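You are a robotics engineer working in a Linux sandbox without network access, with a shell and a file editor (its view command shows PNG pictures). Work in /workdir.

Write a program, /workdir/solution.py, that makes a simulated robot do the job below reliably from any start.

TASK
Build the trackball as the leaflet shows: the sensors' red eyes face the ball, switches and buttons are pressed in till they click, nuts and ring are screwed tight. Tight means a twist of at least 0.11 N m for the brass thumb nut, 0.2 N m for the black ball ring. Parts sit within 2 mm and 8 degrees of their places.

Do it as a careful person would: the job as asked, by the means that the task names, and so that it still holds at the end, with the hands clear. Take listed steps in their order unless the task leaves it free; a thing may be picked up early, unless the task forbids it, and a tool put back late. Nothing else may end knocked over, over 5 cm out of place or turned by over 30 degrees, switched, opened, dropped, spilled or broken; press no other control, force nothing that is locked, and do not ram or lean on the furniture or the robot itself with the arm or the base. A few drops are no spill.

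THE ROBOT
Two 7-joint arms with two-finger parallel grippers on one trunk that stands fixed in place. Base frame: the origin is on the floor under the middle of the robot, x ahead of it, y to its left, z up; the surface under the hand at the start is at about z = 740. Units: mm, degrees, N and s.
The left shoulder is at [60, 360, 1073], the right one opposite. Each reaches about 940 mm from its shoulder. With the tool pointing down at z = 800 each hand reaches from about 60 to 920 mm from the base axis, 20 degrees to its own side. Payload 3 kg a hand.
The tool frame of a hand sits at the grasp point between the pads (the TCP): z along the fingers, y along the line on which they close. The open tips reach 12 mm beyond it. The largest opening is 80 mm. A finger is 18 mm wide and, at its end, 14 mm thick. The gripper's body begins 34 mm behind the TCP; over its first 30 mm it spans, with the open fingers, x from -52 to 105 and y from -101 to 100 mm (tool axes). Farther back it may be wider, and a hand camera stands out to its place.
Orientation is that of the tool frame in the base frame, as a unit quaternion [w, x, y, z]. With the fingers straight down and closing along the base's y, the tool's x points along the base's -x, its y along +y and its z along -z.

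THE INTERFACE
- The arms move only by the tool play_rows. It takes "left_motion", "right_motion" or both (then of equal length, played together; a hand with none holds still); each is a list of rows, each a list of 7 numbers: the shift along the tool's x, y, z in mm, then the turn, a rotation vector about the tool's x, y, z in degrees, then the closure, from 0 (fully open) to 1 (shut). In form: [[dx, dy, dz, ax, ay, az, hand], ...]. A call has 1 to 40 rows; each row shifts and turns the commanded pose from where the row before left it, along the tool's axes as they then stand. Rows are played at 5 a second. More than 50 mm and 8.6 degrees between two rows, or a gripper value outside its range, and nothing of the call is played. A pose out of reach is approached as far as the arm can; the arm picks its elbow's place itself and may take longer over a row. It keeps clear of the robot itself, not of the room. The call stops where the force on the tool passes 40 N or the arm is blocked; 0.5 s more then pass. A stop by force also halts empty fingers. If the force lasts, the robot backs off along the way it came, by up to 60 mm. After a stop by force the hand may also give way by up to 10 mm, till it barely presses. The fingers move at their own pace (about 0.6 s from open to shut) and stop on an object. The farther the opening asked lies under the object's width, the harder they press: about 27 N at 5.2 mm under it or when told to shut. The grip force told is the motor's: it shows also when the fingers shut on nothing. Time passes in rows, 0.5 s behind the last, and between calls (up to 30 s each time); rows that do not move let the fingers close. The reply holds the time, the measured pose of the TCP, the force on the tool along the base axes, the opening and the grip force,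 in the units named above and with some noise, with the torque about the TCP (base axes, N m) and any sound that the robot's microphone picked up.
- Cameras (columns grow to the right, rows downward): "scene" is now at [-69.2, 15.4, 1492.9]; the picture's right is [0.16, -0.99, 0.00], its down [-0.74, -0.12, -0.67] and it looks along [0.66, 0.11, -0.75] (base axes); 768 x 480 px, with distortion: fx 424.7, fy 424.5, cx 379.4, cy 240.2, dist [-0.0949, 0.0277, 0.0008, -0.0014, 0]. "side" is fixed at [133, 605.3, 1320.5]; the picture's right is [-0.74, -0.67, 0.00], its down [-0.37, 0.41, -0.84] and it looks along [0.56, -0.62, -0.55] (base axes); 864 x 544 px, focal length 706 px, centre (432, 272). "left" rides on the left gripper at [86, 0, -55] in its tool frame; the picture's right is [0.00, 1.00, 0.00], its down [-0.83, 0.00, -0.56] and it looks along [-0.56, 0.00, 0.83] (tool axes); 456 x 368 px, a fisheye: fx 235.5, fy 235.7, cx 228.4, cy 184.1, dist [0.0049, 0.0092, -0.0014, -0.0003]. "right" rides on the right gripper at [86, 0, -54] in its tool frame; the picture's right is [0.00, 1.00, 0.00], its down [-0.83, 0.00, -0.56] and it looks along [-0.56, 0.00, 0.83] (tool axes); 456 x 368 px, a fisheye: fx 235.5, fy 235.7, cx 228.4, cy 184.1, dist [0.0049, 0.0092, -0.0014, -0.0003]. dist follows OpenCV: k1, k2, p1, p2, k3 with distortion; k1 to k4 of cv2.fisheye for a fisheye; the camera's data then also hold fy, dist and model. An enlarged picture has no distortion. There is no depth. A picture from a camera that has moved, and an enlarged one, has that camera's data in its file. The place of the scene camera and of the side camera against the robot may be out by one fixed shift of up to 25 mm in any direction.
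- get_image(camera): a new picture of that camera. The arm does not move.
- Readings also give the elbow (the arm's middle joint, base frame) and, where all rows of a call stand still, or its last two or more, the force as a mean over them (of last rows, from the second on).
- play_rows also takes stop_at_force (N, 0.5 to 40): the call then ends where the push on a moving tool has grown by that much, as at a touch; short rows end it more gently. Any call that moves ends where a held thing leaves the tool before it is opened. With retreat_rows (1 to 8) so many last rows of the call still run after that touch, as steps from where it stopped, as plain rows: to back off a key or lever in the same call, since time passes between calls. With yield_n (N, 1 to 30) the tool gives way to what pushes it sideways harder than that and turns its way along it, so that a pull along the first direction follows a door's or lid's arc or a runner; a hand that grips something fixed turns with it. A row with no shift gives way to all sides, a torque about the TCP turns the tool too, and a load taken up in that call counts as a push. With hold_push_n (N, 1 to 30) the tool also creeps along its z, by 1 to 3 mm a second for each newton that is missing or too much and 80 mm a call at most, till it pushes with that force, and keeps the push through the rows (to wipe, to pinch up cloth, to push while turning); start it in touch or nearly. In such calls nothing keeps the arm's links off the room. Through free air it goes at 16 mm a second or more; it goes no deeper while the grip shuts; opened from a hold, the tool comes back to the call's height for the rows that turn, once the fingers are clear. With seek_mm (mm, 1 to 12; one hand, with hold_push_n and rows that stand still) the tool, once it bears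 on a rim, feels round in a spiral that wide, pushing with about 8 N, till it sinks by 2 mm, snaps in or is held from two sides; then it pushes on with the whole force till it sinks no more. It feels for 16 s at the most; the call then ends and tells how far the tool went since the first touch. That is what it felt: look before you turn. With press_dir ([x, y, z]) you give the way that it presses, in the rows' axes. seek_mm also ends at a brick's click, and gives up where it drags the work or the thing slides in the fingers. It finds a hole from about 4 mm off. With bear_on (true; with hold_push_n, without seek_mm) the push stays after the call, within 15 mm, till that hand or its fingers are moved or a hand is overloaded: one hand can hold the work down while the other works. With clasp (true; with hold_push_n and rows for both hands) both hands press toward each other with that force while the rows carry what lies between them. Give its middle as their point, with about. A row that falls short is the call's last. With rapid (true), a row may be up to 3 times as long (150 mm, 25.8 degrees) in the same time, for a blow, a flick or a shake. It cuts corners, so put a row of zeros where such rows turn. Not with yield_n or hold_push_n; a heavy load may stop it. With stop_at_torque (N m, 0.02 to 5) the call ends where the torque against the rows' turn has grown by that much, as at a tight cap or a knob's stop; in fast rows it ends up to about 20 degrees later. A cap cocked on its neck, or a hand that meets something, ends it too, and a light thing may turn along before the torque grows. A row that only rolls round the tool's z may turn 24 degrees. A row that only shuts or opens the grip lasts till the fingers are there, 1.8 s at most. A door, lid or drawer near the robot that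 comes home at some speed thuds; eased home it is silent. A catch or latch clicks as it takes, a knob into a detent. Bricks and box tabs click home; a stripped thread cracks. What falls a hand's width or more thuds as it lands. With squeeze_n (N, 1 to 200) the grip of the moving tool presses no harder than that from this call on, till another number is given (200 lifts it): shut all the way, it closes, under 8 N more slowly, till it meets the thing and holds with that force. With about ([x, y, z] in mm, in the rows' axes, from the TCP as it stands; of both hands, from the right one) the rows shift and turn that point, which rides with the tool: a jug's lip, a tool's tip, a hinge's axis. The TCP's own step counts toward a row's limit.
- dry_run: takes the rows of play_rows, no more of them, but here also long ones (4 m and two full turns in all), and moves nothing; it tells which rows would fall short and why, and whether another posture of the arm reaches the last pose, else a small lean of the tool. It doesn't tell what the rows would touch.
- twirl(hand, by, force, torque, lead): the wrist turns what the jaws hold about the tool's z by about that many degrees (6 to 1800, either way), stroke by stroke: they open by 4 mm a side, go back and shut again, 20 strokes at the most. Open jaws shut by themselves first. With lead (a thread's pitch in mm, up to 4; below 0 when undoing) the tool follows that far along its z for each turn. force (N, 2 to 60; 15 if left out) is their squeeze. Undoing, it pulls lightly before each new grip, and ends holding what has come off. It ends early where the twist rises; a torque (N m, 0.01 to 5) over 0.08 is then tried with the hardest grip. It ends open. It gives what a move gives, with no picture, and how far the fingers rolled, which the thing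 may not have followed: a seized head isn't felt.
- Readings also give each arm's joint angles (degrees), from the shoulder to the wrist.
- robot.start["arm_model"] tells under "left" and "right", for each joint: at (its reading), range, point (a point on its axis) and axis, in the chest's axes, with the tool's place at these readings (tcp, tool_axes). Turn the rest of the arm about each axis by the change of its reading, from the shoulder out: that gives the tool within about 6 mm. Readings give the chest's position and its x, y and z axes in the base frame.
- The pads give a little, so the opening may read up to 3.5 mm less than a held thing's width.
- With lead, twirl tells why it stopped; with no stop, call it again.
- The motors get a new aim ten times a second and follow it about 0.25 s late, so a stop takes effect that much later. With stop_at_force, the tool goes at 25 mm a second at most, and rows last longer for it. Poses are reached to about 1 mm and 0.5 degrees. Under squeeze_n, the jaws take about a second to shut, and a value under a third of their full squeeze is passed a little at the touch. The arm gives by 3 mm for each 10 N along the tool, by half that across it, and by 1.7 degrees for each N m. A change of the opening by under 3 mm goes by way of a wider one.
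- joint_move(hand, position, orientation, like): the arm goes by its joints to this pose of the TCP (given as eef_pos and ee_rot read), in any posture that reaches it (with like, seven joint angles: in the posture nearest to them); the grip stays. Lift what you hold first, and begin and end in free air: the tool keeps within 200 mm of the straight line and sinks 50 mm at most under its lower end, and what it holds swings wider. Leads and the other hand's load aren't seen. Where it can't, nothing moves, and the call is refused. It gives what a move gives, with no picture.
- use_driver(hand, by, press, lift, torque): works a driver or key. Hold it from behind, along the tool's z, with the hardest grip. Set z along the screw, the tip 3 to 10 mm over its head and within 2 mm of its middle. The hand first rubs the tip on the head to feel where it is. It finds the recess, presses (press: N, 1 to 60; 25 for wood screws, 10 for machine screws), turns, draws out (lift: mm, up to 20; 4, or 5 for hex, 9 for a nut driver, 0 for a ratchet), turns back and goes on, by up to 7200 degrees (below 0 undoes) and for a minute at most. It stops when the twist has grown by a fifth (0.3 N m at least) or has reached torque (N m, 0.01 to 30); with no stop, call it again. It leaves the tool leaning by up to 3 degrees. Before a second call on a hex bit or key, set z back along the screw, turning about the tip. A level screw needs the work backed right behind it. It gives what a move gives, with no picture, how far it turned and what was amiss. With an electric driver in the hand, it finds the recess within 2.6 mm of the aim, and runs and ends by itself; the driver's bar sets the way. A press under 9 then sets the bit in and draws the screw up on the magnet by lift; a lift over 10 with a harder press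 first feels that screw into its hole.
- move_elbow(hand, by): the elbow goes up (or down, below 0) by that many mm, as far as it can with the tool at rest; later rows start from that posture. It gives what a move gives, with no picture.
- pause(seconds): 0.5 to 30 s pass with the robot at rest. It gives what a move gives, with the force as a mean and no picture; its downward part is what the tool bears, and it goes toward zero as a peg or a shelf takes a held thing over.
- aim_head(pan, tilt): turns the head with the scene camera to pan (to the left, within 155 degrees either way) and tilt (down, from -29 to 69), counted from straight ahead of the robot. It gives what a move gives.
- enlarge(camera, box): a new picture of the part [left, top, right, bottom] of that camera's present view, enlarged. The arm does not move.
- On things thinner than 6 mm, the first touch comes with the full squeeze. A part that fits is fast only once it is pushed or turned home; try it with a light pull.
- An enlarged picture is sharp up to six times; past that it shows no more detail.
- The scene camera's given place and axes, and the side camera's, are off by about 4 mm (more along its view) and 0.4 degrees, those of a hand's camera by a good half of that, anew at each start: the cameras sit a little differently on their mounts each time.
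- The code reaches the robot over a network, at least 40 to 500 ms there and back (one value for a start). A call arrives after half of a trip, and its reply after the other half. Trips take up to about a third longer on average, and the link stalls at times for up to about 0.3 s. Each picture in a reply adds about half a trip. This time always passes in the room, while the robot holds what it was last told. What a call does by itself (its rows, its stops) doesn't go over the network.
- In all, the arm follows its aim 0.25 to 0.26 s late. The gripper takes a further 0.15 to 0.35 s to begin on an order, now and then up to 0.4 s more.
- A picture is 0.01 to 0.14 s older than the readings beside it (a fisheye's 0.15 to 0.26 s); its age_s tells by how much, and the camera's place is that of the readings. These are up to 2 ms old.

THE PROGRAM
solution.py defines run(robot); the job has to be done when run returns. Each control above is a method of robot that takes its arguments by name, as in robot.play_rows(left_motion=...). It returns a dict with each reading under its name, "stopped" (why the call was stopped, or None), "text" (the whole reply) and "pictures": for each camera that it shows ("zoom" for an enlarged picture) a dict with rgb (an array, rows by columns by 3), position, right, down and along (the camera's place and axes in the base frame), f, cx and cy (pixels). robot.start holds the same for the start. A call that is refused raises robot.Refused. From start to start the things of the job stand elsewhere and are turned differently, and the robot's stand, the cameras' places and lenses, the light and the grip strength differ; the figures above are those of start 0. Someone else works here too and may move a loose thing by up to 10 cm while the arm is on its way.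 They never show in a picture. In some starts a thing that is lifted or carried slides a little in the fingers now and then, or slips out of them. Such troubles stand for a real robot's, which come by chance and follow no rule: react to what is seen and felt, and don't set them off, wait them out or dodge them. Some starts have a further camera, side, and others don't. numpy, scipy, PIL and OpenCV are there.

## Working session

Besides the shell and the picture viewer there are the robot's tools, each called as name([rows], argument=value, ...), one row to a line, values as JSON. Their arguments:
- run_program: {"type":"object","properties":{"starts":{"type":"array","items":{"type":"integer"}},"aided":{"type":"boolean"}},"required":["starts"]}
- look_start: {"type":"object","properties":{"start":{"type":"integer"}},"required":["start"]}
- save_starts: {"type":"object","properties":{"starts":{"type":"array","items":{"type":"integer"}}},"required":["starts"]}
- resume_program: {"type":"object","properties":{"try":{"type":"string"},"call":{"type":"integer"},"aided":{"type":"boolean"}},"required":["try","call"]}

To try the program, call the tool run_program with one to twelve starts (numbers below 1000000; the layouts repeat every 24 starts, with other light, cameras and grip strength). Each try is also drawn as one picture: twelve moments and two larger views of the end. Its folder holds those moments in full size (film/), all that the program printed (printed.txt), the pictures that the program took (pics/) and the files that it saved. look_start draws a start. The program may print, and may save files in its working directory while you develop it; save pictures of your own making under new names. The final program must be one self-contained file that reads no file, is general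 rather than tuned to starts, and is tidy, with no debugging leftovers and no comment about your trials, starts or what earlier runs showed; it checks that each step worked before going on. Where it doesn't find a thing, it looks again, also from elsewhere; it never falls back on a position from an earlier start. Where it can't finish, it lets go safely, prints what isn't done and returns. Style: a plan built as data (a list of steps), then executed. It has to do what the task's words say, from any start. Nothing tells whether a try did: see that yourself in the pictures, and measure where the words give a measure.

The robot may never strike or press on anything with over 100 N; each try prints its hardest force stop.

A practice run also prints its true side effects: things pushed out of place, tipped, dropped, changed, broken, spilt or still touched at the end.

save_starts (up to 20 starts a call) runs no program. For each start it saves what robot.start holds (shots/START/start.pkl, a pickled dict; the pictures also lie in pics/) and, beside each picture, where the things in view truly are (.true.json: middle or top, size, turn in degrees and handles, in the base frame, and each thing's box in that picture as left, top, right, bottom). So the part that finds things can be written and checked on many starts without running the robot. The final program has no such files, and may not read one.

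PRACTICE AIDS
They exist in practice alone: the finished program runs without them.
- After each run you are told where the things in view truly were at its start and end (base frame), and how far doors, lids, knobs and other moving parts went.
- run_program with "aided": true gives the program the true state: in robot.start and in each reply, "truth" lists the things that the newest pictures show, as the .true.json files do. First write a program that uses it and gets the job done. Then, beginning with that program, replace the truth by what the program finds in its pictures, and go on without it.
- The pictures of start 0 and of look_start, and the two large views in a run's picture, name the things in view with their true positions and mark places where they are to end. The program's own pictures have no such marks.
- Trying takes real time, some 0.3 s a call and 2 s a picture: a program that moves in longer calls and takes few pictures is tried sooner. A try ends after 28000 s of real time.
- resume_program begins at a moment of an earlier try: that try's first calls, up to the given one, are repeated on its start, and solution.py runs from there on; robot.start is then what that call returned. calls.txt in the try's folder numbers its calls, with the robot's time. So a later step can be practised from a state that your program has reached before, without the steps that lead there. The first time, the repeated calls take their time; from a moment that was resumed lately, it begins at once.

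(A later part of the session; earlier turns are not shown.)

```bash
cd /workdir/dev; cat t15.py; echo ------; cat t41.py; echo ------; cat t60.py; diff prog_026.py prog.py
```

```text
from tl import *
K={k.name:k for k in KINDS}
B=pickle.load(open('benches.pkl','rb'))
import glob
START=pickle.load(open(sorted(glob.glob('/workdir/shots/*/start.pkl'))[0],'rb'))
class R:
    start=START; Refused=KeyError
def setup(s):
    a=Assembler(R); b=a.bench; d=B[s]; b.board,b.chassis,b.clutter=d['board'],d['chassis'],d['clutter']
    b.loose=[Thing(K[n],K[n].squared(p),sc,True) for n,p,m,sc,_ in d['things']]
    for h in a.hands: h.bias=h.sign*b.chassis[1,3]; h.aim=h.berth(); h.opening=60
    return a
def put(h,pose,width=None):
    q=Rotation.from_matrix(pose[:3,:3]).as_quat(); h.reply=dict(h.reply); h.reply[h.side+'_ee_rot']=[q[3],*q[:3]]; h.reply[h.side+'_eef_pos']=pose[:3,3]; h.aim=pose
    if width is not None: h.reply[h.side+'_width']=width
def main(s):
    a=setup(s); b=a.bench; P=a.planner; print('== start',s,b.chassis[:3,3])
    for step in PLAN:
        if step.action!='fit': continue
        seat=(b.chassis@step.seat)[:3,3]
        th=min([t for t in b.loose if t.kind is step.kind],key=lambda t:norm(t.place-seat)); line=f'{step.name:12s} {th.place.round()} tilt {th.kind.tilt(th.pose):.0f}'
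        for n in range(5):
            t0=time.time(); G=P.grasps(th,step); dt=time.time()-t0
            if not G or G[0].cost>=1000: line+=f' NO GRASP {len(G)}'; break
            g=G[0]; h=g.hand
            line+=f' | {h.side[0]} c{g.cost:.0f} tilt{tool_tilt(g.pose):.0f} w{h.winding(g.pose):.0f} op{g.opening} {"D" if g.direct else "-"} {dt:.1f}s'
            put(h,g.pose,g.width-1); b.loose.remove(th); h.load=th; h.hold=inv(g.pose)@th.pose; h.opening=0
            if g.direct:
                p=P.seating(h,step,h.hold,h.width)
                if p is None: line+=' NO SEATING'
                else: line+=f' seat w{h.winding(p):.0f} yaw{tool_yaw(p):.0f} room{b.relief().room([p],finger_points(round(g.width+step.slack),round(g.width)),0)[0]:.1f}/{b.relief().room([p],finger_points(round(g.width+step.slack),round(g.width)),2)[0]:.1f}'; put(h,shift(z=50)@p,g.width+6); h.load=None; break
            t0=time.time(); pl=P.places(h,step); dt=time.time()-t0
            if not pl: line+=' NO PLACE'; b.loose.append(th); break
            put(h,pl[0]); th.pose=th.kind.squared(pl[0]@h.hold); b.loose.append(th); h.load=None
            line+=f' -> {th.place.round()} tool{tool_tilt(pl[0]):.0f} part{th.kind.tilt(th.pose):.0f} {dt:.1f}s'
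            # settle
            up=min([*th.kind.rests],key=lambda u:angle(th.pose[:3,:3]@u,Z)); th.pose=about(th.place,swing(th.pose[:3,:3]@up,Z))@th.pose; th.pose[2,3]+=b.relief(th).under(th.place)-moved(th.pose,th.kind.shape.points)[:,2].min()
        if th in b.loose: b.loose.remove(th)
        b.seated[step]=step.seat; print(line)
        for o in a.hands:
            if o is not h: put(o,o.berth())
if __name__=='__main__':
    for s in map(int,sys.argv[1:]): main(s)
------
from rp import *
import re
from multiprocessing import Pool
def one(s):
    r=Run(s); out=[]; b=Bench()
    for l in open(f'/workdir/runs/{s}/trace.txt'):
        m=re.match(r'\[(\d+) t\d+\] stock ',l)
        if not m or (out and '35' not in s): continue
        n=int(m[1]); t0=time.time(); ok=b.take_stock(r.mosaics(n))
        T=[t for e in r.log[n-8:n+1] if isinstance(e[2],dict) for t in e[2].get('truth',[])]
        bad=[(t.kind.name,t.place.round(),round(t.score,2)) for t in b.loose if not any(t.kind.name in u['name'] and norm((u['centre']-t.place)[:2])<13 for u in T)]
        out.append(f'{s} {n} {ok} {time.time()-t0:.1f}s {vec(b.board)[[0,1,5]]} {vec(b.chassis)[[0,1,5]]} {len(b.loose)} {bad} '+str([(t['centre'],t['tilt'],t.get('turn')) for t in T if 'chassis' in t['name']][:1]))
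    return out
with Pool(2) as p:
    for o in p.imap(one,sys.argv[1:]): print('\n'.join(o),flush=True)
------
# rerun logged recognitions of one kind
from rp import *
import glob,re,os
from multiprocessing import Pool
K={k.name:k for k in KINDS}
kind=K[sys.argv[1]]
def one(run):
    r=Run(run); out=[]; guess=None; ch=None; inside=False
    for l in open(f'/workdir/runs/{run}/trace.txt'):
        m=re.match(r'\[(\d+) t\d+\] +recognise %s (\d) q(\S+) \[(.*)\] tilt (\S+)'%kind.name,l)
        if not m: continue
        n,c,q,p=int(m[1]),int(m[2]),float(m[3]),np.array(m[4].split(),float)
        ns=[k for k in range(n,0,-1) if r.log[k][0]=='enlarge'][:c][::-1]; views=[r.view(k) for k in ns]
        # the point that was looked at
        A=sum(np.eye(3)-np.outer(d,d) for d in [unit(v.rays(v.size[None]/2)[0]) for v in views]); B=sum((np.eye(3)-np.outer(d,d))@v.origin for v in views for d in [unit(v.rays(v.size[None]/2)[0])])
        g=np.linalg.solve(A,B)
        if q<.45 and len(out)>3: continue
        t0=time.time(); f=recognise(views,kind,g,13,[]); 
        T=[(t['centre'],t['tilt']) for t in r.log[n][2].get('truth',[]) if t['name'].split()[-1]==kind.name and norm(t['centre']-f.pose[:3,3])<40]
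        out.append(f'{run} {n} {c} guess {g.round()} old q{q:.2f} {p.round(1)} t{m[5]} | new q{f.quality:.2f} {f.pose[:3,3].round(1)} t{kind.tilt(f.pose):.0f} {time.time()-t0:.1f}s {T}')
        if len(out)>5: break
    return out
with Pool(2) as p:
    for o in p.imap(one,sys.argv[2:]):
        if o: print('\n'.join(o),flush=True)
115a116
>     "bore": [(-1.5, 2, -0.5), LIGHT, DARK],
312,313c313
<     square = [Grip(shift(z=z) @ turn(Z, yaw) @ DOWN, width, fitting=z > 0, cost=cost)
<               for z in (height, -2) for yaw, width, cost in ((90, across_x, 0), (0, across_y, 12))]
---
>     """Square grips, high and low; grips nearer to a broad side, for a block that lies flat; and oblique ones."""
315c315,318
<     return square + [Grip(turn(Z, yaw) @ DOWN, width(yaw), fitting=False, cost=40) for yaw in (-60, -30, 30, 60)]
---
>     return ([Grip(shift(z=z) @ turn(Z, yaw) @ DOWN, width(yaw), fitting=z > 0, cost=cost)
>              for z in (height, -2) for yaw, cost in ((90, 0), (0, 12))]
>             + [Grip(shift(0, y, height) @ turn(Z, 90) @ DOWN, across_x, fitting=False, cost=10) for y in (2, -2)]
>             + [Grip(turn(Z, yaw) @ DOWN, width(yaw), fitting=False, cost=40) for yaw in (-60, -30, 30, 60)])
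334,335c337,339
<     [Grip(shift(y=10) @ turn(X, 90), 9, lean=0), Grip(turn(X, 90) @ turn(Z, 90), 28, fitting=False)],
<     ROLLER.attitudes, [Y], HALF_TURNS[::2])
---
>     [Grip(shift(y=10) @ turn(X, 90), 9, lean=0), Grip(turn(X, 90) @ turn(Z, 90), 28, fitting=False),
>      *(Grip(end @ shift(z=8) @ DOWN, 5, 9, fitting=False, lean=0, cost=60) for end in HALF_TURNS[::2])],
>     ROLLER.attitudes, [Y, Z, -Z], HALF_TURNS[::2])
363,364c367,369
<     Shape([(lathe((29.4, -5), (29.4, 3.2), sides=48), "black"), (disc(20.8, 3.3), "gap")]),
<     [Grip(DOWN, 58.5, 9.5, lean=36)], tilts(12, 36), [Z], UPRIGHT)
---
>     Shape([(lathe((29.4, -5), (29.4, 3.2), sides=48), "black"), (disc(20.8, 3.3), "gap"), (disc(25, -5), "bore")]),
>     [Grip(DOWN, 58.5, 9.5), Grip(shift(z=7) @ DOWN, 58.5, 2.5, fitting=False, cost=30)],
>     tilts(12, 180), [Z, Y, -Z], UPRIGHT)
640c645,646
<     poses = next(search(views, kind.shape, kind.attitudes, grid(guess, (span, span, 10), step), step))
---
>     spans = span, span, np.clip(0.8 * kind.radius, 10, 24)
>     poses = next(search(views, kind.shape, kind.attitudes, grid(guess, spans, step), step))
678a685
>         self.source = None              # the tool pose at which that was taken
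1024c1031,1032
<             return self.outlines(kind, views, ground, grid((630, 0, 0), (300, 600, 0), max(2, kind.radius / 25)))
---
>             table = grid((630, 0, 0), (300, 600, 0), max(2, kind.radius / 25))
>             return self.outlines(kind, [a for a in kind.attitudes if kind.tilt(a) < 40], views, ground, table)
1031c1039,1040
<             strays = racked + self.outlines(kind, views, ground, moved(self.chassis, grid((0, 0, 0), (80, 52, 0), 2)))
---
>             plate = moved(self.chassis, grid((0, 0, 0), (80, 52, 0), 2))
>             strays = racked + self.outlines(kind, kind.attitudes, views, ground, plate)
1050c1059
<     def outlines(self, kind, views, ground, centres):
---
>     def outlines(self, kind, attitudes, views, ground, centres):
1053c1062
<         centres[:, 2] = ground.under(centres) - moved(kind.attitudes[0], kind.shape.points)[:, 2].min()
---
>         centres[:, 2] = ground.under(centres) - moved(attitudes[0], kind.shape.points)[:, 2].min()
1061c1070
<                 for poses in islice(search([view], kind.shape, kind.attitudes, near, step, True), 5):
---
>                 for poses in islice(search([view], kind.shape, attitudes, near, step, True), 5):
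1239a1249
>             wedge = np.ptp(local[abs(local[:, 0] - along) < 12, 1]) - width    # what squeezes it out of the pads
1247,1248c1257,1258
<                     cost = (0.3 * tool_tilt(pose) + abs(along) + skew - 3 * bite - 2 * slack + self.distrust(pose)
<                             + self.detour(thing, inv(pose) @ thing.pose, width))
---
>                     cost = (0.3 * tool_tilt(pose) + abs(along) + skew + 12 * wedge - 3 * bite - 2 * slack
>                             + self.distrust(pose) + self.detour(thing, inv(pose) @ thing.pose, width))
1516a1527
>             swings = (0, 10, -10, 22, -22) if best.quality < 0.5 else (0,)    # one picture tells little of a swing
1518c1529
<                          for swung in (0, 10, -10, 22, -22)), key=lambda fit: fit.quality)
---
>                          for swung in swings), key=lambda fit: fit.quality)
1583c1594
<         hand.load, hand.hold = thing, hold
---
>         hand.load, hand.hold, hand.source = thing, hold, hand.pose
1590,1591c1601
<         place = next((pose for pose in self.planner.places(hand, step)[:25] if self.can_get_to(hand, pose)),
<                      thing.pose @ inv(hand.hold))
---
>         place = next((pose for pose in self.planner.places(hand, step)[:25] if self.can_get_to(hand, pose)), hand.source)
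```

```bash
cd /workdir/dev; cp -r src src_029; (timeout 560 python3 t15.py 0 1 2 3 > /tmp/t15a.txt 2>&1 &) ; timeout 560 python3 t15.py 4 5 6 7 > /tmp/t15b.txt 2>&1; sleep 20; grep -hE "==|wheel|ring|NO " /tmp/t15a.txt /tmp/t15b.txt
```

```text
== start 0 [633.71  18.6  759.37]
scroll wheel [732. 138. 763.] tilt 0 | l c5 tilt0 w-117 op25 D 0.7s seat w-103 yaw-180 room2.8/2.8
ball ring    [ 760. -166.  753.] tilt 1 | r c5 tilt1 w-23 op74 D 1.8s seat w118 yaw-165 room4.6/4.6
== start 1 [632.97  18.79 759.38]
scroll wheel [732. 138. 763.] tilt 0 | l c3 tilt0 w63 op25 D 0.7s seat w77 yaw0 room2.8/2.8
ball ring    [ 680. -190.  752.] tilt 1 | r c7 tilt1 w43 op74 D 2.4s seat w118 yaw-165 room4.6/4.6
== start 2 [633.09  19.62 759.38]
scroll wheel [732. 138. 763.] tilt 0 | l c5 tilt0 w-117 op25 D 0.9s seat w-103 yaw-180 room2.8/2.8
ball ring    [ 717. -109.  752.] tilt 1 | r c4 tilt1 w42 op74 D 2.7s seat w118 yaw-165 room4.6/4.6
== start 3 [632.47 -81.13 759.38]
scroll wheel [732.  38. 763.] tilt 0 | l c3 tilt0 w71 op25 D 1.0s seat w84 yaw-0 room2.8/2.8
ball ring    [ 768. -293.  752.] tilt 1 | r c8 tilt1 w-3 op74 D 2.9s seat w125 yaw-165 room4.6/4.6
== start 4 [632.03  20.09 759.4 ]
scroll wheel [732. 138. 763.] tilt 0 | l c5 tilt0 w-117 op25 D 0.7s seat w-103 yaw180 room2.8/2.8
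ball ring    [ 774. -201.  752.] tilt 1 | r c8 tilt1 w9 op74 D 2.0s seat w118 yaw-165 room4.6/4.6
== start 5 [631.16 -78.37 759.41]
scroll wheel [732.  38. 763.] tilt 0 | r c3 tilt0 w-76 op25 D 0.9s seat w-73 yaw-0 room2.8/2.8
ball ring    [ 747. -253.  752.] tilt 1 | r c4 tilt1 w-8 op74 D 2.9s seat w125 yaw-165 room4.6/4.6
== start 6 [633.16 -78.46 759.41]
scroll wheel [732.  38. 763.] tilt 0 | l c3 tilt0 w71 op25 D 0.9s seat w84 yaw-0 room2.8/2.8
ball ring    [ 765. -295.  752.] tilt 1 | r c7 tilt1 w5 op74 D 2.8s seat w125 yaw-165 room4.6/4.6
== start 7 [632.96 121.28 759.42]
scroll wheel [732. 238. 763.] tilt 0 | l c4 tilt0 w-125 op25 D 0.9s seat w-111 yaw-180 room2.8/2.8
ball ring    [760. -66. 752.] tilt 1 | r c5 tilt1 w-32 op74 D 2.6s seat w111 yaw-165 room4.6/4.6
```

```bash
cd /workdir/dev; timeout 280 python3 t60.py cover 028_start60 028_start61 028_start62 028_start63 2>&1 | cut -c1-220; timeout 280 python3 t60.py ball 028_start60 028_start61 028_start62 028_start63 2>&1 | cut -c1-220
```

```text
028_start60 548 2 guess [ 646. -239.  737.] old q0.99 [ 645.  -239.9  772.6] t0 | new q0.99 [ 645.1 -239.9  772.2] t0 0.6s [([645.0, -240.0, 762.0], 0)]
028_start61 270 2 guess [ 560. -107.  729.] old q0.98 [ 558.5 -109.1  772.6] t0 | new q0.28 [ 563.5 -114.3  758.7] t3 0.6s [([559.0, -110.0, 762.0], 0)]
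028_start62 355 2 guess [ 601. -196.  735.] old q0.94 [ 602. -196.  772.] t0 | new q0.96 [ 602.3 -196.   771.6] t0 0.6s [([603.0, -197.0, 762.0], 0)]
028_start63 325 2 guess [ 632. -143.  730.] old q0.99 [ 630.5 -141.9  772.5] t0 | new q0.99 [ 630.5 -141.9  772.5] t0 0.6s [([631.0, -142.0, 762.0], 0)]
028_start60 218 2 guess [828. 139. 762.] old q0.95 [823.1 140.2 769.3] t0 | new q0.95 [823.1 140.2 769.3] t0 0.1s [([823.0, 140.0, 769.0], 135)]
028_start60 907 2 guess [458. -51. 756.] old q0.64 [457.9 -54.1 761.2] t0 | new q0.87 [458.  -53.9 761.9] t0 0.1s [([458.0, -54.0, 762.0], 136)]
028_start60 909 3 guess [458. -51. 755.] old q0.62 [458.1 -53.4 760.7] t0 | new q0.93 [457.7 -53.5 762.4] t0 0.1s [([458.0, -54.0, 762.0], 136)]
028_start61 572 2 guess [496. 338. 755.] old q0.88 [497.2 334.9 761.4] t0 | new q0.84 [497.2 334.9 761.4] t0 0.1s [([497.0, 335.0, 762.0], 0)]
028_start62 658 2 guess [832. -11. 762.] old q0.95 [830.  -12.8 768.7] t0 | new q0.95 [830.  -12.9 768.7] t0 0.1s [([829.0, -13.0, 769.0], 0)]
028_start62 679 2 guess [ 631. -154.  767.] old q0.98 [ 630.8 -153.9  768.4] t0 | new q0.98 [ 630.8 -153.9  768.4] t0 0.1s [([631.0, -154.0, 769.0], 1)]
028_start63 640 2 guess [830.  80. 762.] old q0.88 [823.5  83.3 769.3] t0 | new q0.90 [823.5  83.3 769.3] t0 0.1s [([823.0, 83.0, 769.0], 0)]
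028_start63 660 2 guess [ 656. -106.  767.] old q0.94 [ 655.3 -105.3  768.9] t0 | new q0.94 [ 655.2 -105.3  768.9] t0 0.1s [([655.0, -105.0, 769.0], 1)]
```

```bash
cd /workdir/dev; timeout 560 python3 t41.py 028_start60 028_start61 028_start62 028_start63 028_start64 028_start65 028_start68 028_start70 2>&1 | cut -c1-260
```

```text
028_start60 12 True 15.2s [780.76  38.14   0.04] [683.22 -79.09   0.01] 16 [] []
028_start61 12 True 15.5s [731.76 190.04   0.08] [633.28  72.05   0.07] 16 [] []
028_start62 12 True 13.9s [781.8   88.39  -0.06] [681.91 -30.56  -0.08] 16 [] []
028_start63 12 True 15.1s [781.79 138.01  -0.09] [682.24  19.68   0.01] 16 [] []
028_start64 12 True 14.9s [730.17 138.11   0.2 ] [632.92  20.51   0.13] 16 [] []
028_start65 12 True 15.1s [731.2  90.7   0.3] [632.26 -29.44   0.32] 16 [] []
028_start68 12 True 17.9s [731.95 188.59   0.16] [634.75  67.78  -0.06] 16 [] []
028_start70 12 True 17.0s [730.01  38.01  -0.1 ] [631.16 -79.77  -0.12] 16 [] []
```

```bash
cd /workdir/dev; sed -n 1,420p prog.py
```

```text
"""Builds the trackball with two arms, guided by the cameras on the hands.

Units are mm, degrees, N and N m; a pose is a 4 x 4 matrix. The file reads from the bottom up:
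PLAN lists the steps of the leaflet, Assembler carries them out, Planner chooses grips and paths,
Bench keeps track of where things are, Hand drives one arm, and the functions at the top measure
poses by fitting the outlines of simple solid models to pictures.
"""
import copy
from collections import Counter
from contextlib import contextmanager
from dataclasses import dataclass
from functools import lru_cache
from itertools import chain, islice, product

import cv2
import numpy as np
from numpy.linalg import inv, norm
from scipy.spatial import ConvexHull
from scipy.spatial.transform import Rotation


# ---------------------------------------------------------------- frames

X, Y, Z = np.eye(3)


def frame(rotation=np.eye(3), origin=(0, 0, 0)):
    pose = np.eye(4)
    pose[:3, :3], pose[:3, 3] = rotation, origin
    return pose


def shift(x=0, y=0, z=0):
    return frame(origin=(x, y, z))


def turn(axis, degrees=1):
    return frame(cv2.Rodrigues(np.radians(np.asarray(axis, float) * degrees))[0])


def about(point, motion):
    """The motion, carried out about a point instead of the origin."""
    return shift(*point) @ motion @ shift(*-point)


def moved(pose, points):
    return points @ np.swapaxes(pose[..., :3, :3], -1, -2) + pose[..., None, :3, 3]


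def rotation_vector(pose):
    return Rotation.from_matrix(pose[..., :3, :3]).as_rotvec(degrees=True)


def angle(a, b):
    return np.degrees(np.arctan2(norm(np.cross(a, b), axis=-1), np.sum(a * b, -1)))


def swing(a, b):
    """The shortest turn that takes direction a to direction b."""
    return turn(unit(np.cross(a, b)), angle(a, b))


def heading(vector):
    return np.degrees(np.arctan2(vector[..., 1], vector[..., 0]))


def unit(vector):
    return vector / max(norm(vector), 1e-9)


def wrap(degrees):
    return (degrees + 180) % 360 - 180


def spins(step, span=360):
    return [turn(Z, a) for a in np.arange(0, span, step)]


# ---------------------------------------------------------------- solid models

def box(x0, x1, y0, y1, z0, z1):
    return np.array([(x, y, z) for x in (x0, x1) for y in (y0, y1) for z in (z0, z1)], float)


def lathe(*profile, sides=24):
    a = np.arange(sides) * 2 * np.pi / sides
    return np.vstack([np.c_[r * np.cos(a), r * np.sin(a), np.full(sides, z)] for r, z in profile])


def disc(radius, z, x=0, y=0):
    return lathe((radius, z - 0.1), (radius, z), sides=32 if radius > 10 else 16) + (x, y, 0)


def sphere(radius, count=300):
    z = np.linspace(-1, 1, count)
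    a = np.arange(count) * np.pi * (3 - np.sqrt(5))
    return radius * np.c_[np.sqrt(1 - z * z) * np.cos(a), np.sqrt(1 - z * z) * np.sin(a), z]


def slab(half_x, half_y, radius, z0, z1):
    corners = lathe((radius, z0), (radius, z1), sides=16 if radius > 2 else 4)
    spread = box(radius - half_x, half_x - radius, radius - half_y, half_y - radius, 0, 0)[::2]
    points = (corners[:, None] + spread).reshape(-1, 3)
    return points[ConvexHull(points).vertices]


# How a solid differs from what lies round it: weights on log R, G and B, of which the best counts.
LIGHT, DARK = (0.4, 0.4, 0.2), (-0.2, -0.6, -0.2)
TONES = {
    "light": [LIGHT, (1, 0, 0), (1, 0, 0)],
    "groove": [LIGHT, (1, 0, 0), (1, 0, 0)],
    "raised": [LIGHT] * 3,
    "dark": [DARK] * 3,
    "hole": [DARK] * 3,
    "gap": [(-1.5, 2, -0.5), LIGHT, LIGHT],
    "bore": [(-1.5, 2, -0.5), LIGHT, DARK],
    "green": [(-1.2, 1.2, 0)] * 3,
    "blue": [(-0.3, -0.7, 1)] * 3,
    "teal": [(-1, 0.2, 0.8)] * 3,
    "red": [(1, -0.7, -0.3)] * 3,
    "yellow": [(0.7, 0.3, -1)] * 3,
    "glossy": [(0.7, 0.3, -1), (-0.1, -0.3, -0.1), (0.16, 0.16, 0.08)],
    "grey": [(1, -1.4, 0.4), (0.16, 0.16, 0.08), (-0.16, -0.16, -0.08)],
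    "black": [(1.5, -2, 0.5), DARK, DARK],
    "white": [LIGHT, (0.8, 0.8, 0.4), (1, -1.4, 0.4)],
    "unseen": [(0, 0, 0)] * 3,
}


class Shape:
    """Convex solids, each given as its corner points and a tone."""

    def __init__(self, solids):
        faces = [np.unique(ConvexHull(points).equations.round(4), axis=0) for points, _ in solids]
        self.points = np.vstack([points for points, _ in solids])
        self.planes = np.vstack(faces)
        self.point_counts = [len(points) for points, _ in solids]
        self.plane_counts = [len(planes) for planes in faces]
        self.tones = [tone for _, tone in solids]
        self.up = Z

    def at(self, pose):
        other = copy.copy(self)
        normals = self.planes[:, :3] @ pose[:3, :3].T
        other.planes = np.c_[normals, self.planes[:, 3] - normals @ pose[:3, 3]]
        other.points, other.up = moved(pose, self.points), pose[:3, :3] @ self.up
        return other

    def plus(self, others):
        total = copy.copy(self)
        for other in others:
            total.points = np.vstack([total.points, other.points])
            total.planes = np.vstack([total.planes, other.planes])
            total.point_counts = total.point_counts + other.point_counts
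            total.plane_counts = total.plane_counts + other.plane_counts
            total.tones = total.tones + other.tones
        return total

    def solids(self):
        """The corner points and the planes of each solid."""
        return zip(np.split(self.points, np.cumsum(self.point_counts)[:-1]),
                   np.split(self.planes, np.cumsum(self.plane_counts)[:-1]))

    def skin(self, spacing):
        """Points spread over the surface."""
        found = [self.points]
        for points, planes in self.solids():
            lines = [np.linspace(a, b, int((b - a) / spacing) + 2) for a, b in zip(points.min(0), points.max(0))]
            cloud = np.stack(np.meshgrid(*lines), -1).reshape(-1, 3)
            outside = (cloud @ planes[:, :3].T + planes[:, 3]).max(1)
            found.append(cloud[(outside < 0.1) & (outside > -0.6 * spacing)])
        return np.vstack(found)

    def first_hit(self, origin, rays):
        """For each ray the solid that it meets first (-1 for none) and how far along."""
        slope = (self.planes[:, :3] @ rays.T).astype(np.float32) + 1e-12
        reach = -(self.planes[:, :3] @ origin + self.planes[:, 3]).astype(np.float32)[:, None] / slope
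        starts = np.cumsum([0] + self.plane_counts[:-1])
        enter = np.maximum.reduceat(np.where(slope < 0, reach, 0), starts)
        leave = np.minimum.reduceat(np.where(slope > 0, reach, np.inf), starts)
        enter[enter >= leave] = np.inf
        distance = enter.min(0)
        return np.where(np.isfinite(distance), enter.argmin(0), -1), distance


def gripper(opening, inner=None):
    """The gripper in its tool frame, fingers first. With inner, the pads fill the way that they close."""
    near = (opening if inner is None else inner) / 2 + 0.1
    half, fingers = opening / 2, []
    tip = [(x * side, z) for x, z in ((8.6, -5.6), (8.6, 8.1), (7.55, 10.55), (5.1, 11.6)) for side in (1, -1)]
    arm = ((8.1, -5.6), (15.8, -5.6), (17.3, -25), (29.4, -25), (17.3, -35), (29.4, -35))
    for side in (1, -1):
        fingers += [(np.array([(x, side * y, z) for x, z in tip for y in (near, half + 9.6)]), "dark"),
                    (np.array([(x, side * (half + y), z) for x, z in tip for y in (9.6, 14.4)]), "unseen"),
                    (np.array([(x, side * (half + y), z) for y, z in arm for x in (8.6, -8.6)]), "unseen")]
    return Shape(fingers)


PALM = Shape([(box(-24, 24, -101, 101, -100, -35), "unseen")])
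HAND_BODY = PALM.plus([Shape([
    (box(-52, -24, -17, 17, -82, -44), "unseen"),
    (np.array([(x, y, z) for x, z in ((24, -50), (87, -46), (105, -72), (24, -95)) for y in (-14, 14)]), "unseen"),
    (lathe((50, -100), (60, -260), sides=12), "unseen")])])


def roller_cradles(height, tone):
    walls = [box(-9.9, 9.9, 17.6, 18.9, 0, height), box(7.65, 9.9, 11.5, 18.9, 0, height),
             box(-9.9, -7.65, 11.5, 18.9, 0, height), box(-9.9, 9.9, 11.5, 18.9, 0, 3.2)]
    return Shape([(wall * (1, side, 1), tone) for wall in walls for side in (1, -1)])


def wheel_fork(height, tone):
    return Shape([(box(-5.4, 5.4, 6 * side, 14 * side, 0, height), tone) for side in (1, -1)])


def round_ball(bearing, radius):
    """A frame on the chassis at this bearing and distance from the ball's axis, its x pointing outward."""
    return shift(26) @ turn(Z, bearing) @ shift(radius)


# The chassis, from the middle of its plate's top, with x toward the ball.
PLATE_HEIGHT = 12.4
STUDS = [(-67, 0), (66, 38), (66, -38)]
SOCKETS = [(-34, 30), (-34, -30)]
POST = Shape([(lathe((4.5, 0), (4.5, 22), sides=16), "dark"),
              (lathe((2.5, 22), (2.5, 31.5), (1.5, 32.5), sides=12), "grey")])
CHASSIS = Shape([(slab(78.7, 50.7, 9.2, -9.6, 0), "dark"), (slab(22, 45, 2, 0, 0.3) + (-32, 0, 0), "green")]).plus(
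    [Shape([(box(-7.3, 7.3, -12.25, 12.25, 0, 5.8), "raised")]).at(shift(*place)) for place in SOCKETS]
    + [Shape([(box(-6.45, 6.45, -11.35, 11.35, 0, 8.7), "raised")]).at(round_ball(a, 36.9)) for a in (60, -60)]
    + [roller_cradles(11.4, "raised").at(round_ball(a, 20.5)) for a in (0, 120, 240)]
    + [wheel_fork(20.2, "raised").at(shift(-34))]
    + [POST.at(shift(*place)) for place in STUDS])

# The work board, from the point on its mat under the wheel's holder.
TABLE_HEIGHT, MAT_THICKNESS = 740, 7
ON_ITS_SIDE = turn(X, 90)
RACKS = {"roller": [shift(x, 0, 11.8) @ ON_ITS_SIDE for x in (-68, -116, -164)],
         "wheel": [shift(0, 0, 15.8) @ ON_ITS_SIDE]}
HOLDERS = Shape([(slab(42, 18, 5, 0, 9.6) + (-95, 87, 0), "dark"), (slab(20, 20, 5, 0, 7.7) + (1, 87, 0), "dark")]).plus(
    [roller_cradles(10.6, "dark").at(shift(rack[0, 3])) for rack in RACKS["roller"]] + [wheel_fork(19.4, "dark")])
MAT = Shape([(slab(250, 280, 8, -MAT_THICKNESS, 0) + (40, -118, 0), "unseen")])
RIMS = Shape([(box(-205, 285, y - 3.5, y + 3.5, 0, 4.5), "unseen") for y in (158.5, -394.5)])
LEAFLET = Shape([(np.array([(x, y, z) for x, z in ((93, 0), (237, 260), (290, 260), (290, 0)) for y in (-330, 94)]),
                  "unseen")])
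BOARD = HOLDERS.plus([MAT, RIMS, LEAFLET])


# ---------------------------------------------------------------- the parts

DOWN = turn(Y, 180)
HALF_TURNS = [np.eye(4), turn(Z, 180), turn(X, 180), turn(Y, 180)]


def tilts(step, most):
    """Turns that point z evenly in all directions up to this far from upright."""
    counts = {a: max(1, round(360 * np.sin(np.radians(a)) / step)) for a in np.arange(0, most + 1, step)}
    return [spin @ turn(X, a) for a, count in counts.items() for spin in spins(360 / count)]


@dataclass(frozen=True, eq=False)
class Grip:
    pose: np.ndarray       # the tool's axes at the point of the part that lies between the pads
    width: float
    depth: float = 8       # how far beyond the TCP that point lies
    fitting: bool = True   # whether the part can be fitted in this grip
    lean: float = 180      # how far the tool may swing about the line on which it closes
    cost: float = 0


@dataclass(frozen=True, eq=False)
class Kind:
    """A kind of part. Its frame lies in its middle, or in the top of the cover."""
    name: str
    count: int
    shape: Shape
    grips: list
    attitudes: list    # the orientations to try when looking for it
    rests: list        # its directions that may point up when it is set down, the fitted one first
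    same: list         # turns that make no difference
    colour: tuple = () # if it has a clear one: the range of hue, the least saturation and brightness
    is_round: bool = True

    @property
    def radius(self):
        return norm(self.shape.points, axis=1).max()

    def coloured(self, hsv):
        """The pixels that have the part's colour."""
        low, high, palest, darkest = self.colour
        return ((hsv[..., 0] - low) % 360 < high - low) & (hsv[..., 1] > palest) & (hsv[..., 2] > darkest)

    def tilt(self, pose):
        """How far the part is from the attitude in which it is fitted."""
        return 0 if self.name == "ball" else abs(angle(pose[:3, 2], Z) - angle(self.rests[0], Z))

    def squared(self, pose):
        """The same pose, with a round part rolled so that its y points as high as it can."""
        if self.name == "ball":
            return shift(*pose[:3, 3])
        return pose @ turn(Z, heading(pose[2]) - 90) if self.is_round else pose

    def nearest(self, seat, pose):
        """Of all poses in which the part sits in a seat, the one nearest to this pose."""
        if self.name == "ball":
            return frame(pose[:3, :3], seat[:3, 3])
        twins = [seat @ twin for twin in self.same]
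        if self.is_round:
            twins = [frame((swing(pose[:3, 2], twin[:3, 2]) @ pose)[:3, :3], seat[:3, 3]) for twin in twins]
        return min(twins, key=lambda twin: norm(rotation_vector(inv(twin) @ pose)))


def block_grips(height, across_x, across_y):
    """Square grips, high and low; grips nearer to a broad side, for a block that lies flat; and oblique ones."""
    width = lambda yaw: across_x * abs(np.sin(np.radians(yaw))) + across_y * np.cos(np.radians(yaw))
    return ([Grip(shift(z=z) @ turn(Z, yaw) @ DOWN, width(yaw), fitting=z > 0, cost=cost)
             for z in (height, -2) for yaw, cost in ((90, 0), (0, 12))]
            + [Grip(shift(0, y, height) @ turn(Z, 90) @ DOWN, across_x, fitting=False, cost=10) for y in (2, -2)]
            + [Grip(turn(Z, yaw) @ DOWN, width(yaw), fitting=False, cost=40) for yaw in (-60, -30, 30, 60)])


UPRIGHT = [np.eye(4)]
BLOCK_RESTS = [Z, X, -X, Y, -Y, -Z]
BLOCK_ATTITUDES = ([spin @ rest for rest in (np.eye(4), turn(X, 90), turn(Y, 90)) for spin in spins(10, 180)]
                   + [tilt @ spin for tilt in tilts(22.5, 90)[1:] for spin in spins(22.5, 180)])

ROLLER = Kind(
    "roller", 3,
    Shape([(lathe((5, -11.2), (5, 11.2)), "grey")]
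          + [(lathe((6.7, 11.2), (7, 11.5), (7, 15.6), (6.7, 15.9)) * (1, 1, end), "grey") for end in (1, -1)]
          + [(disc(5.85, 16) * (1, 1, end), "red") for end in (1, -1)]),
    [Grip(turn(X, 90) @ turn(Z, 90), 10, 7, lean=0)],
    [spin @ ON_ITS_SIDE for spin in spins(10, 180)] + tilts(15, 75), [Y], HALF_TURNS[::2])
WHEEL = Kind(
    "wheel", 1,
    Shape([(lathe((13, -4.5), (14, -3.5), (14, 3.5), (13, 4.5), sides=32), "grey"),
           (lathe((2.5, -10.8), (2.5, 10.8), sides=12), "grey"), (disc(9.5, 4.6), "white"), (disc(9.5, -4.5), "white")]),
    [Grip(shift(y=10) @ turn(X, 90), 9, lean=0), Grip(turn(X, 90) @ turn(Z, 90), 28, fitting=False),
     *(Grip(end @ shift(z=8) @ DOWN, 5, 9, fitting=False, lean=0, cost=60) for end in HALF_TURNS[::2])],
    ROLLER.attitudes, [Y, Z, -Z], HALF_TURNS[::2])
SENSOR = Kind(
    "sensor", 2,
    Shape([(slab(8.9, 3.9, 0.35, -10.1, 10.1), "blue"),
           (np.array([(x, y, z) for x, y in ((-4, 2.6), (4, 2.6), (0, -3)) for z in (10.1, 10.2)]), "light"),
           (moved(shift(0, -3.9, 3.6) @ turn(X, 90), lathe((3.8, 0), (3.8, 0.45), sides=16)), "red")]),
    block_grips(7.5, 18, 8), BLOCK_ATTITUDES, BLOCK_RESTS, UPRIGHT, (203, 250, 0.36, 40), is_round=False)
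SWITCH = Kind(
    "switch", 2,
    Shape([(slab(9.8, 4.8, 0.3, -7.2, 7.1), "teal"), (box(-2.4, 2.4, -1.4, 1.4, 7.1, 8.6), "light"),
           (box(-7, 7, -3, 3, -8.5, -7.2), "unseen")]),
    block_grips(3, 20, 10), BLOCK_ATTITUDES, BLOCK_RESTS, HALF_TURNS[:2], (172, 200, 0.42, 115), is_round=False)
COVER = Kind(
    "cover", 1,
    Shape([(slab(79.1, 51.1, 9.1, -23.4, 0), "white"), (lathe((24.5, 0), (24.5, 3.3), sides=32) + (26, 0, 0), "unseen"),
           (disc(22.7, 3.4, 26), "hole"), (box(-48.45, -19.55, -6, 6, 0, 0.1), "hole"),
           (box(-72, 72, -44, 44, -25.5, -23.4), "unseen")]
          + [(disc(2.95, 0.1, *place), "hole") for place in STUDS]
          + [(disc(12.15, 0.1, *place), "hole") for place in SOCKETS]),
    [Grip(shift(26, y, -3) @ DOWN, 30, lean=12) for y in (35.8, -35.8)], spins(5), [Z], UPRIGHT, is_round=False)
NUT = Kind(
    "nut", 3,
    Shape([(lathe((5.8, -9.1), (5.8, -3)), "yellow"), (lathe((5.8, -3), (8.9, -0.9), (8.9, 7.9), (5.2, 9)), "yellow")]),
    [Grip(shift(z=3.5) @ DOWN, 17.8)], tilts(15, 180), [Z, Y, -Z], UPRIGHT, (25, 85, 0.22, 35))
BALL = Kind(
    "ball", 1, Shape([(sphere(21.85), "glossy")]), [Grip(DOWN, 44, 6)], UPRIGHT, [Z], UPRIGHT, (25, 70, 0.45, 90))
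RING = Kind(
    "ring", 1,
    Shape([(lathe((29.4, -5), (29.4, 3.2), sides=48), "black"), (disc(20.8, 3.3), "gap"), (disc(25, -5), "bore")]),
    [Grip(DOWN, 58.5, 9.5), Grip(shift(z=7) @ DOWN, 58.5, 2.5, fitting=False, cost=30)],
    tilts(12, 180), [Z, Y, -Z], UPRIGHT)
BUTTON = Kind(
    "button", 2,
    Shape([(lathe((10, -8.7), (11.65, -7), (11.65, -1.5)), "red"),
           (lathe((13.55, -1.5), (13.85, -1.2), (13.85, 7.25), (12.5, 8.8), sides=32), "red"), (disc(10.2, 8.9), "groove")]),
    [Grip(shift(z=3.5) @ DOWN, 27.8)], tilts(15, 180), [Z, Y, -Z], UPRIGHT, (-20, 18, 0.4, 70))
KINDS = [COVER, BALL, RING, BUTTON, SENSOR, SWITCH, NUT, WHEEL, ROLLER]


# ---------------------------------------------------------------- measuring in pictures

class View:
    """A picture without distortion, with its camera's pose and the gripper that blocks part of it."""

    def __init__(self, rgb, pose, focal, centre, blockers=()):
        self.rgb, self.pose, self.focal, self.centre = rgb, pose, focal, np.asarray(centre, float)
        self.blockers = list(blockers)
        self.origin = pose[:3, 3]
        self.size = np.array(rgb.shape[1::-1])
        self.smooth = cv2.GaussianBlur(rgb.astype(np.float32), (0, 0), 0.8) + 20

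    def local(self, points):
        return (points - self.origin) @ self.pose[:3, :3]

    def project(self, points):
        local = self.local(points)
        return self.focal * local[..., :2] / np.maximum(local[..., 2:], 1) + self.centre

    def rays(self, pixels):
        return np.c_[(pixels - self.centre) / self.focal, np.ones(len(pixels))] @ self.pose[:3, :3].T

    def at_height(self, pixels, z):
        rays = self.rays(pixels)
        return self.origin + rays * (z - self.origin[2]) / rays[:, 2:]

    def scale(self, points):
        """Pixels per mm at these points."""
        return self.focal / np.maximum(self.local(points)[..., 2], 1)

    def shows(self, pixels, border=4):
        return np.all((pixels > border) & (pixels < self.size - 1 - border), -1)

    def sample(self, pixels):
        pixels = pixels.astype(np.float32)
        return cv2.remap(self.smooth, pixels[..., 0], pixels[..., 1], cv2.INTER_LINEAR,
                         borderMode=cv2.BORDER_REPLICATE)

    def standing_out(self, zone):
        """The pixels of a plain zone that differ in colour or clearly in brightness from most of those round them."""
        if not zone.any():
            return zone
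        plain = np.where(zone[..., None], self.rgb, np.median(self.rgb[zone], axis=0))
```

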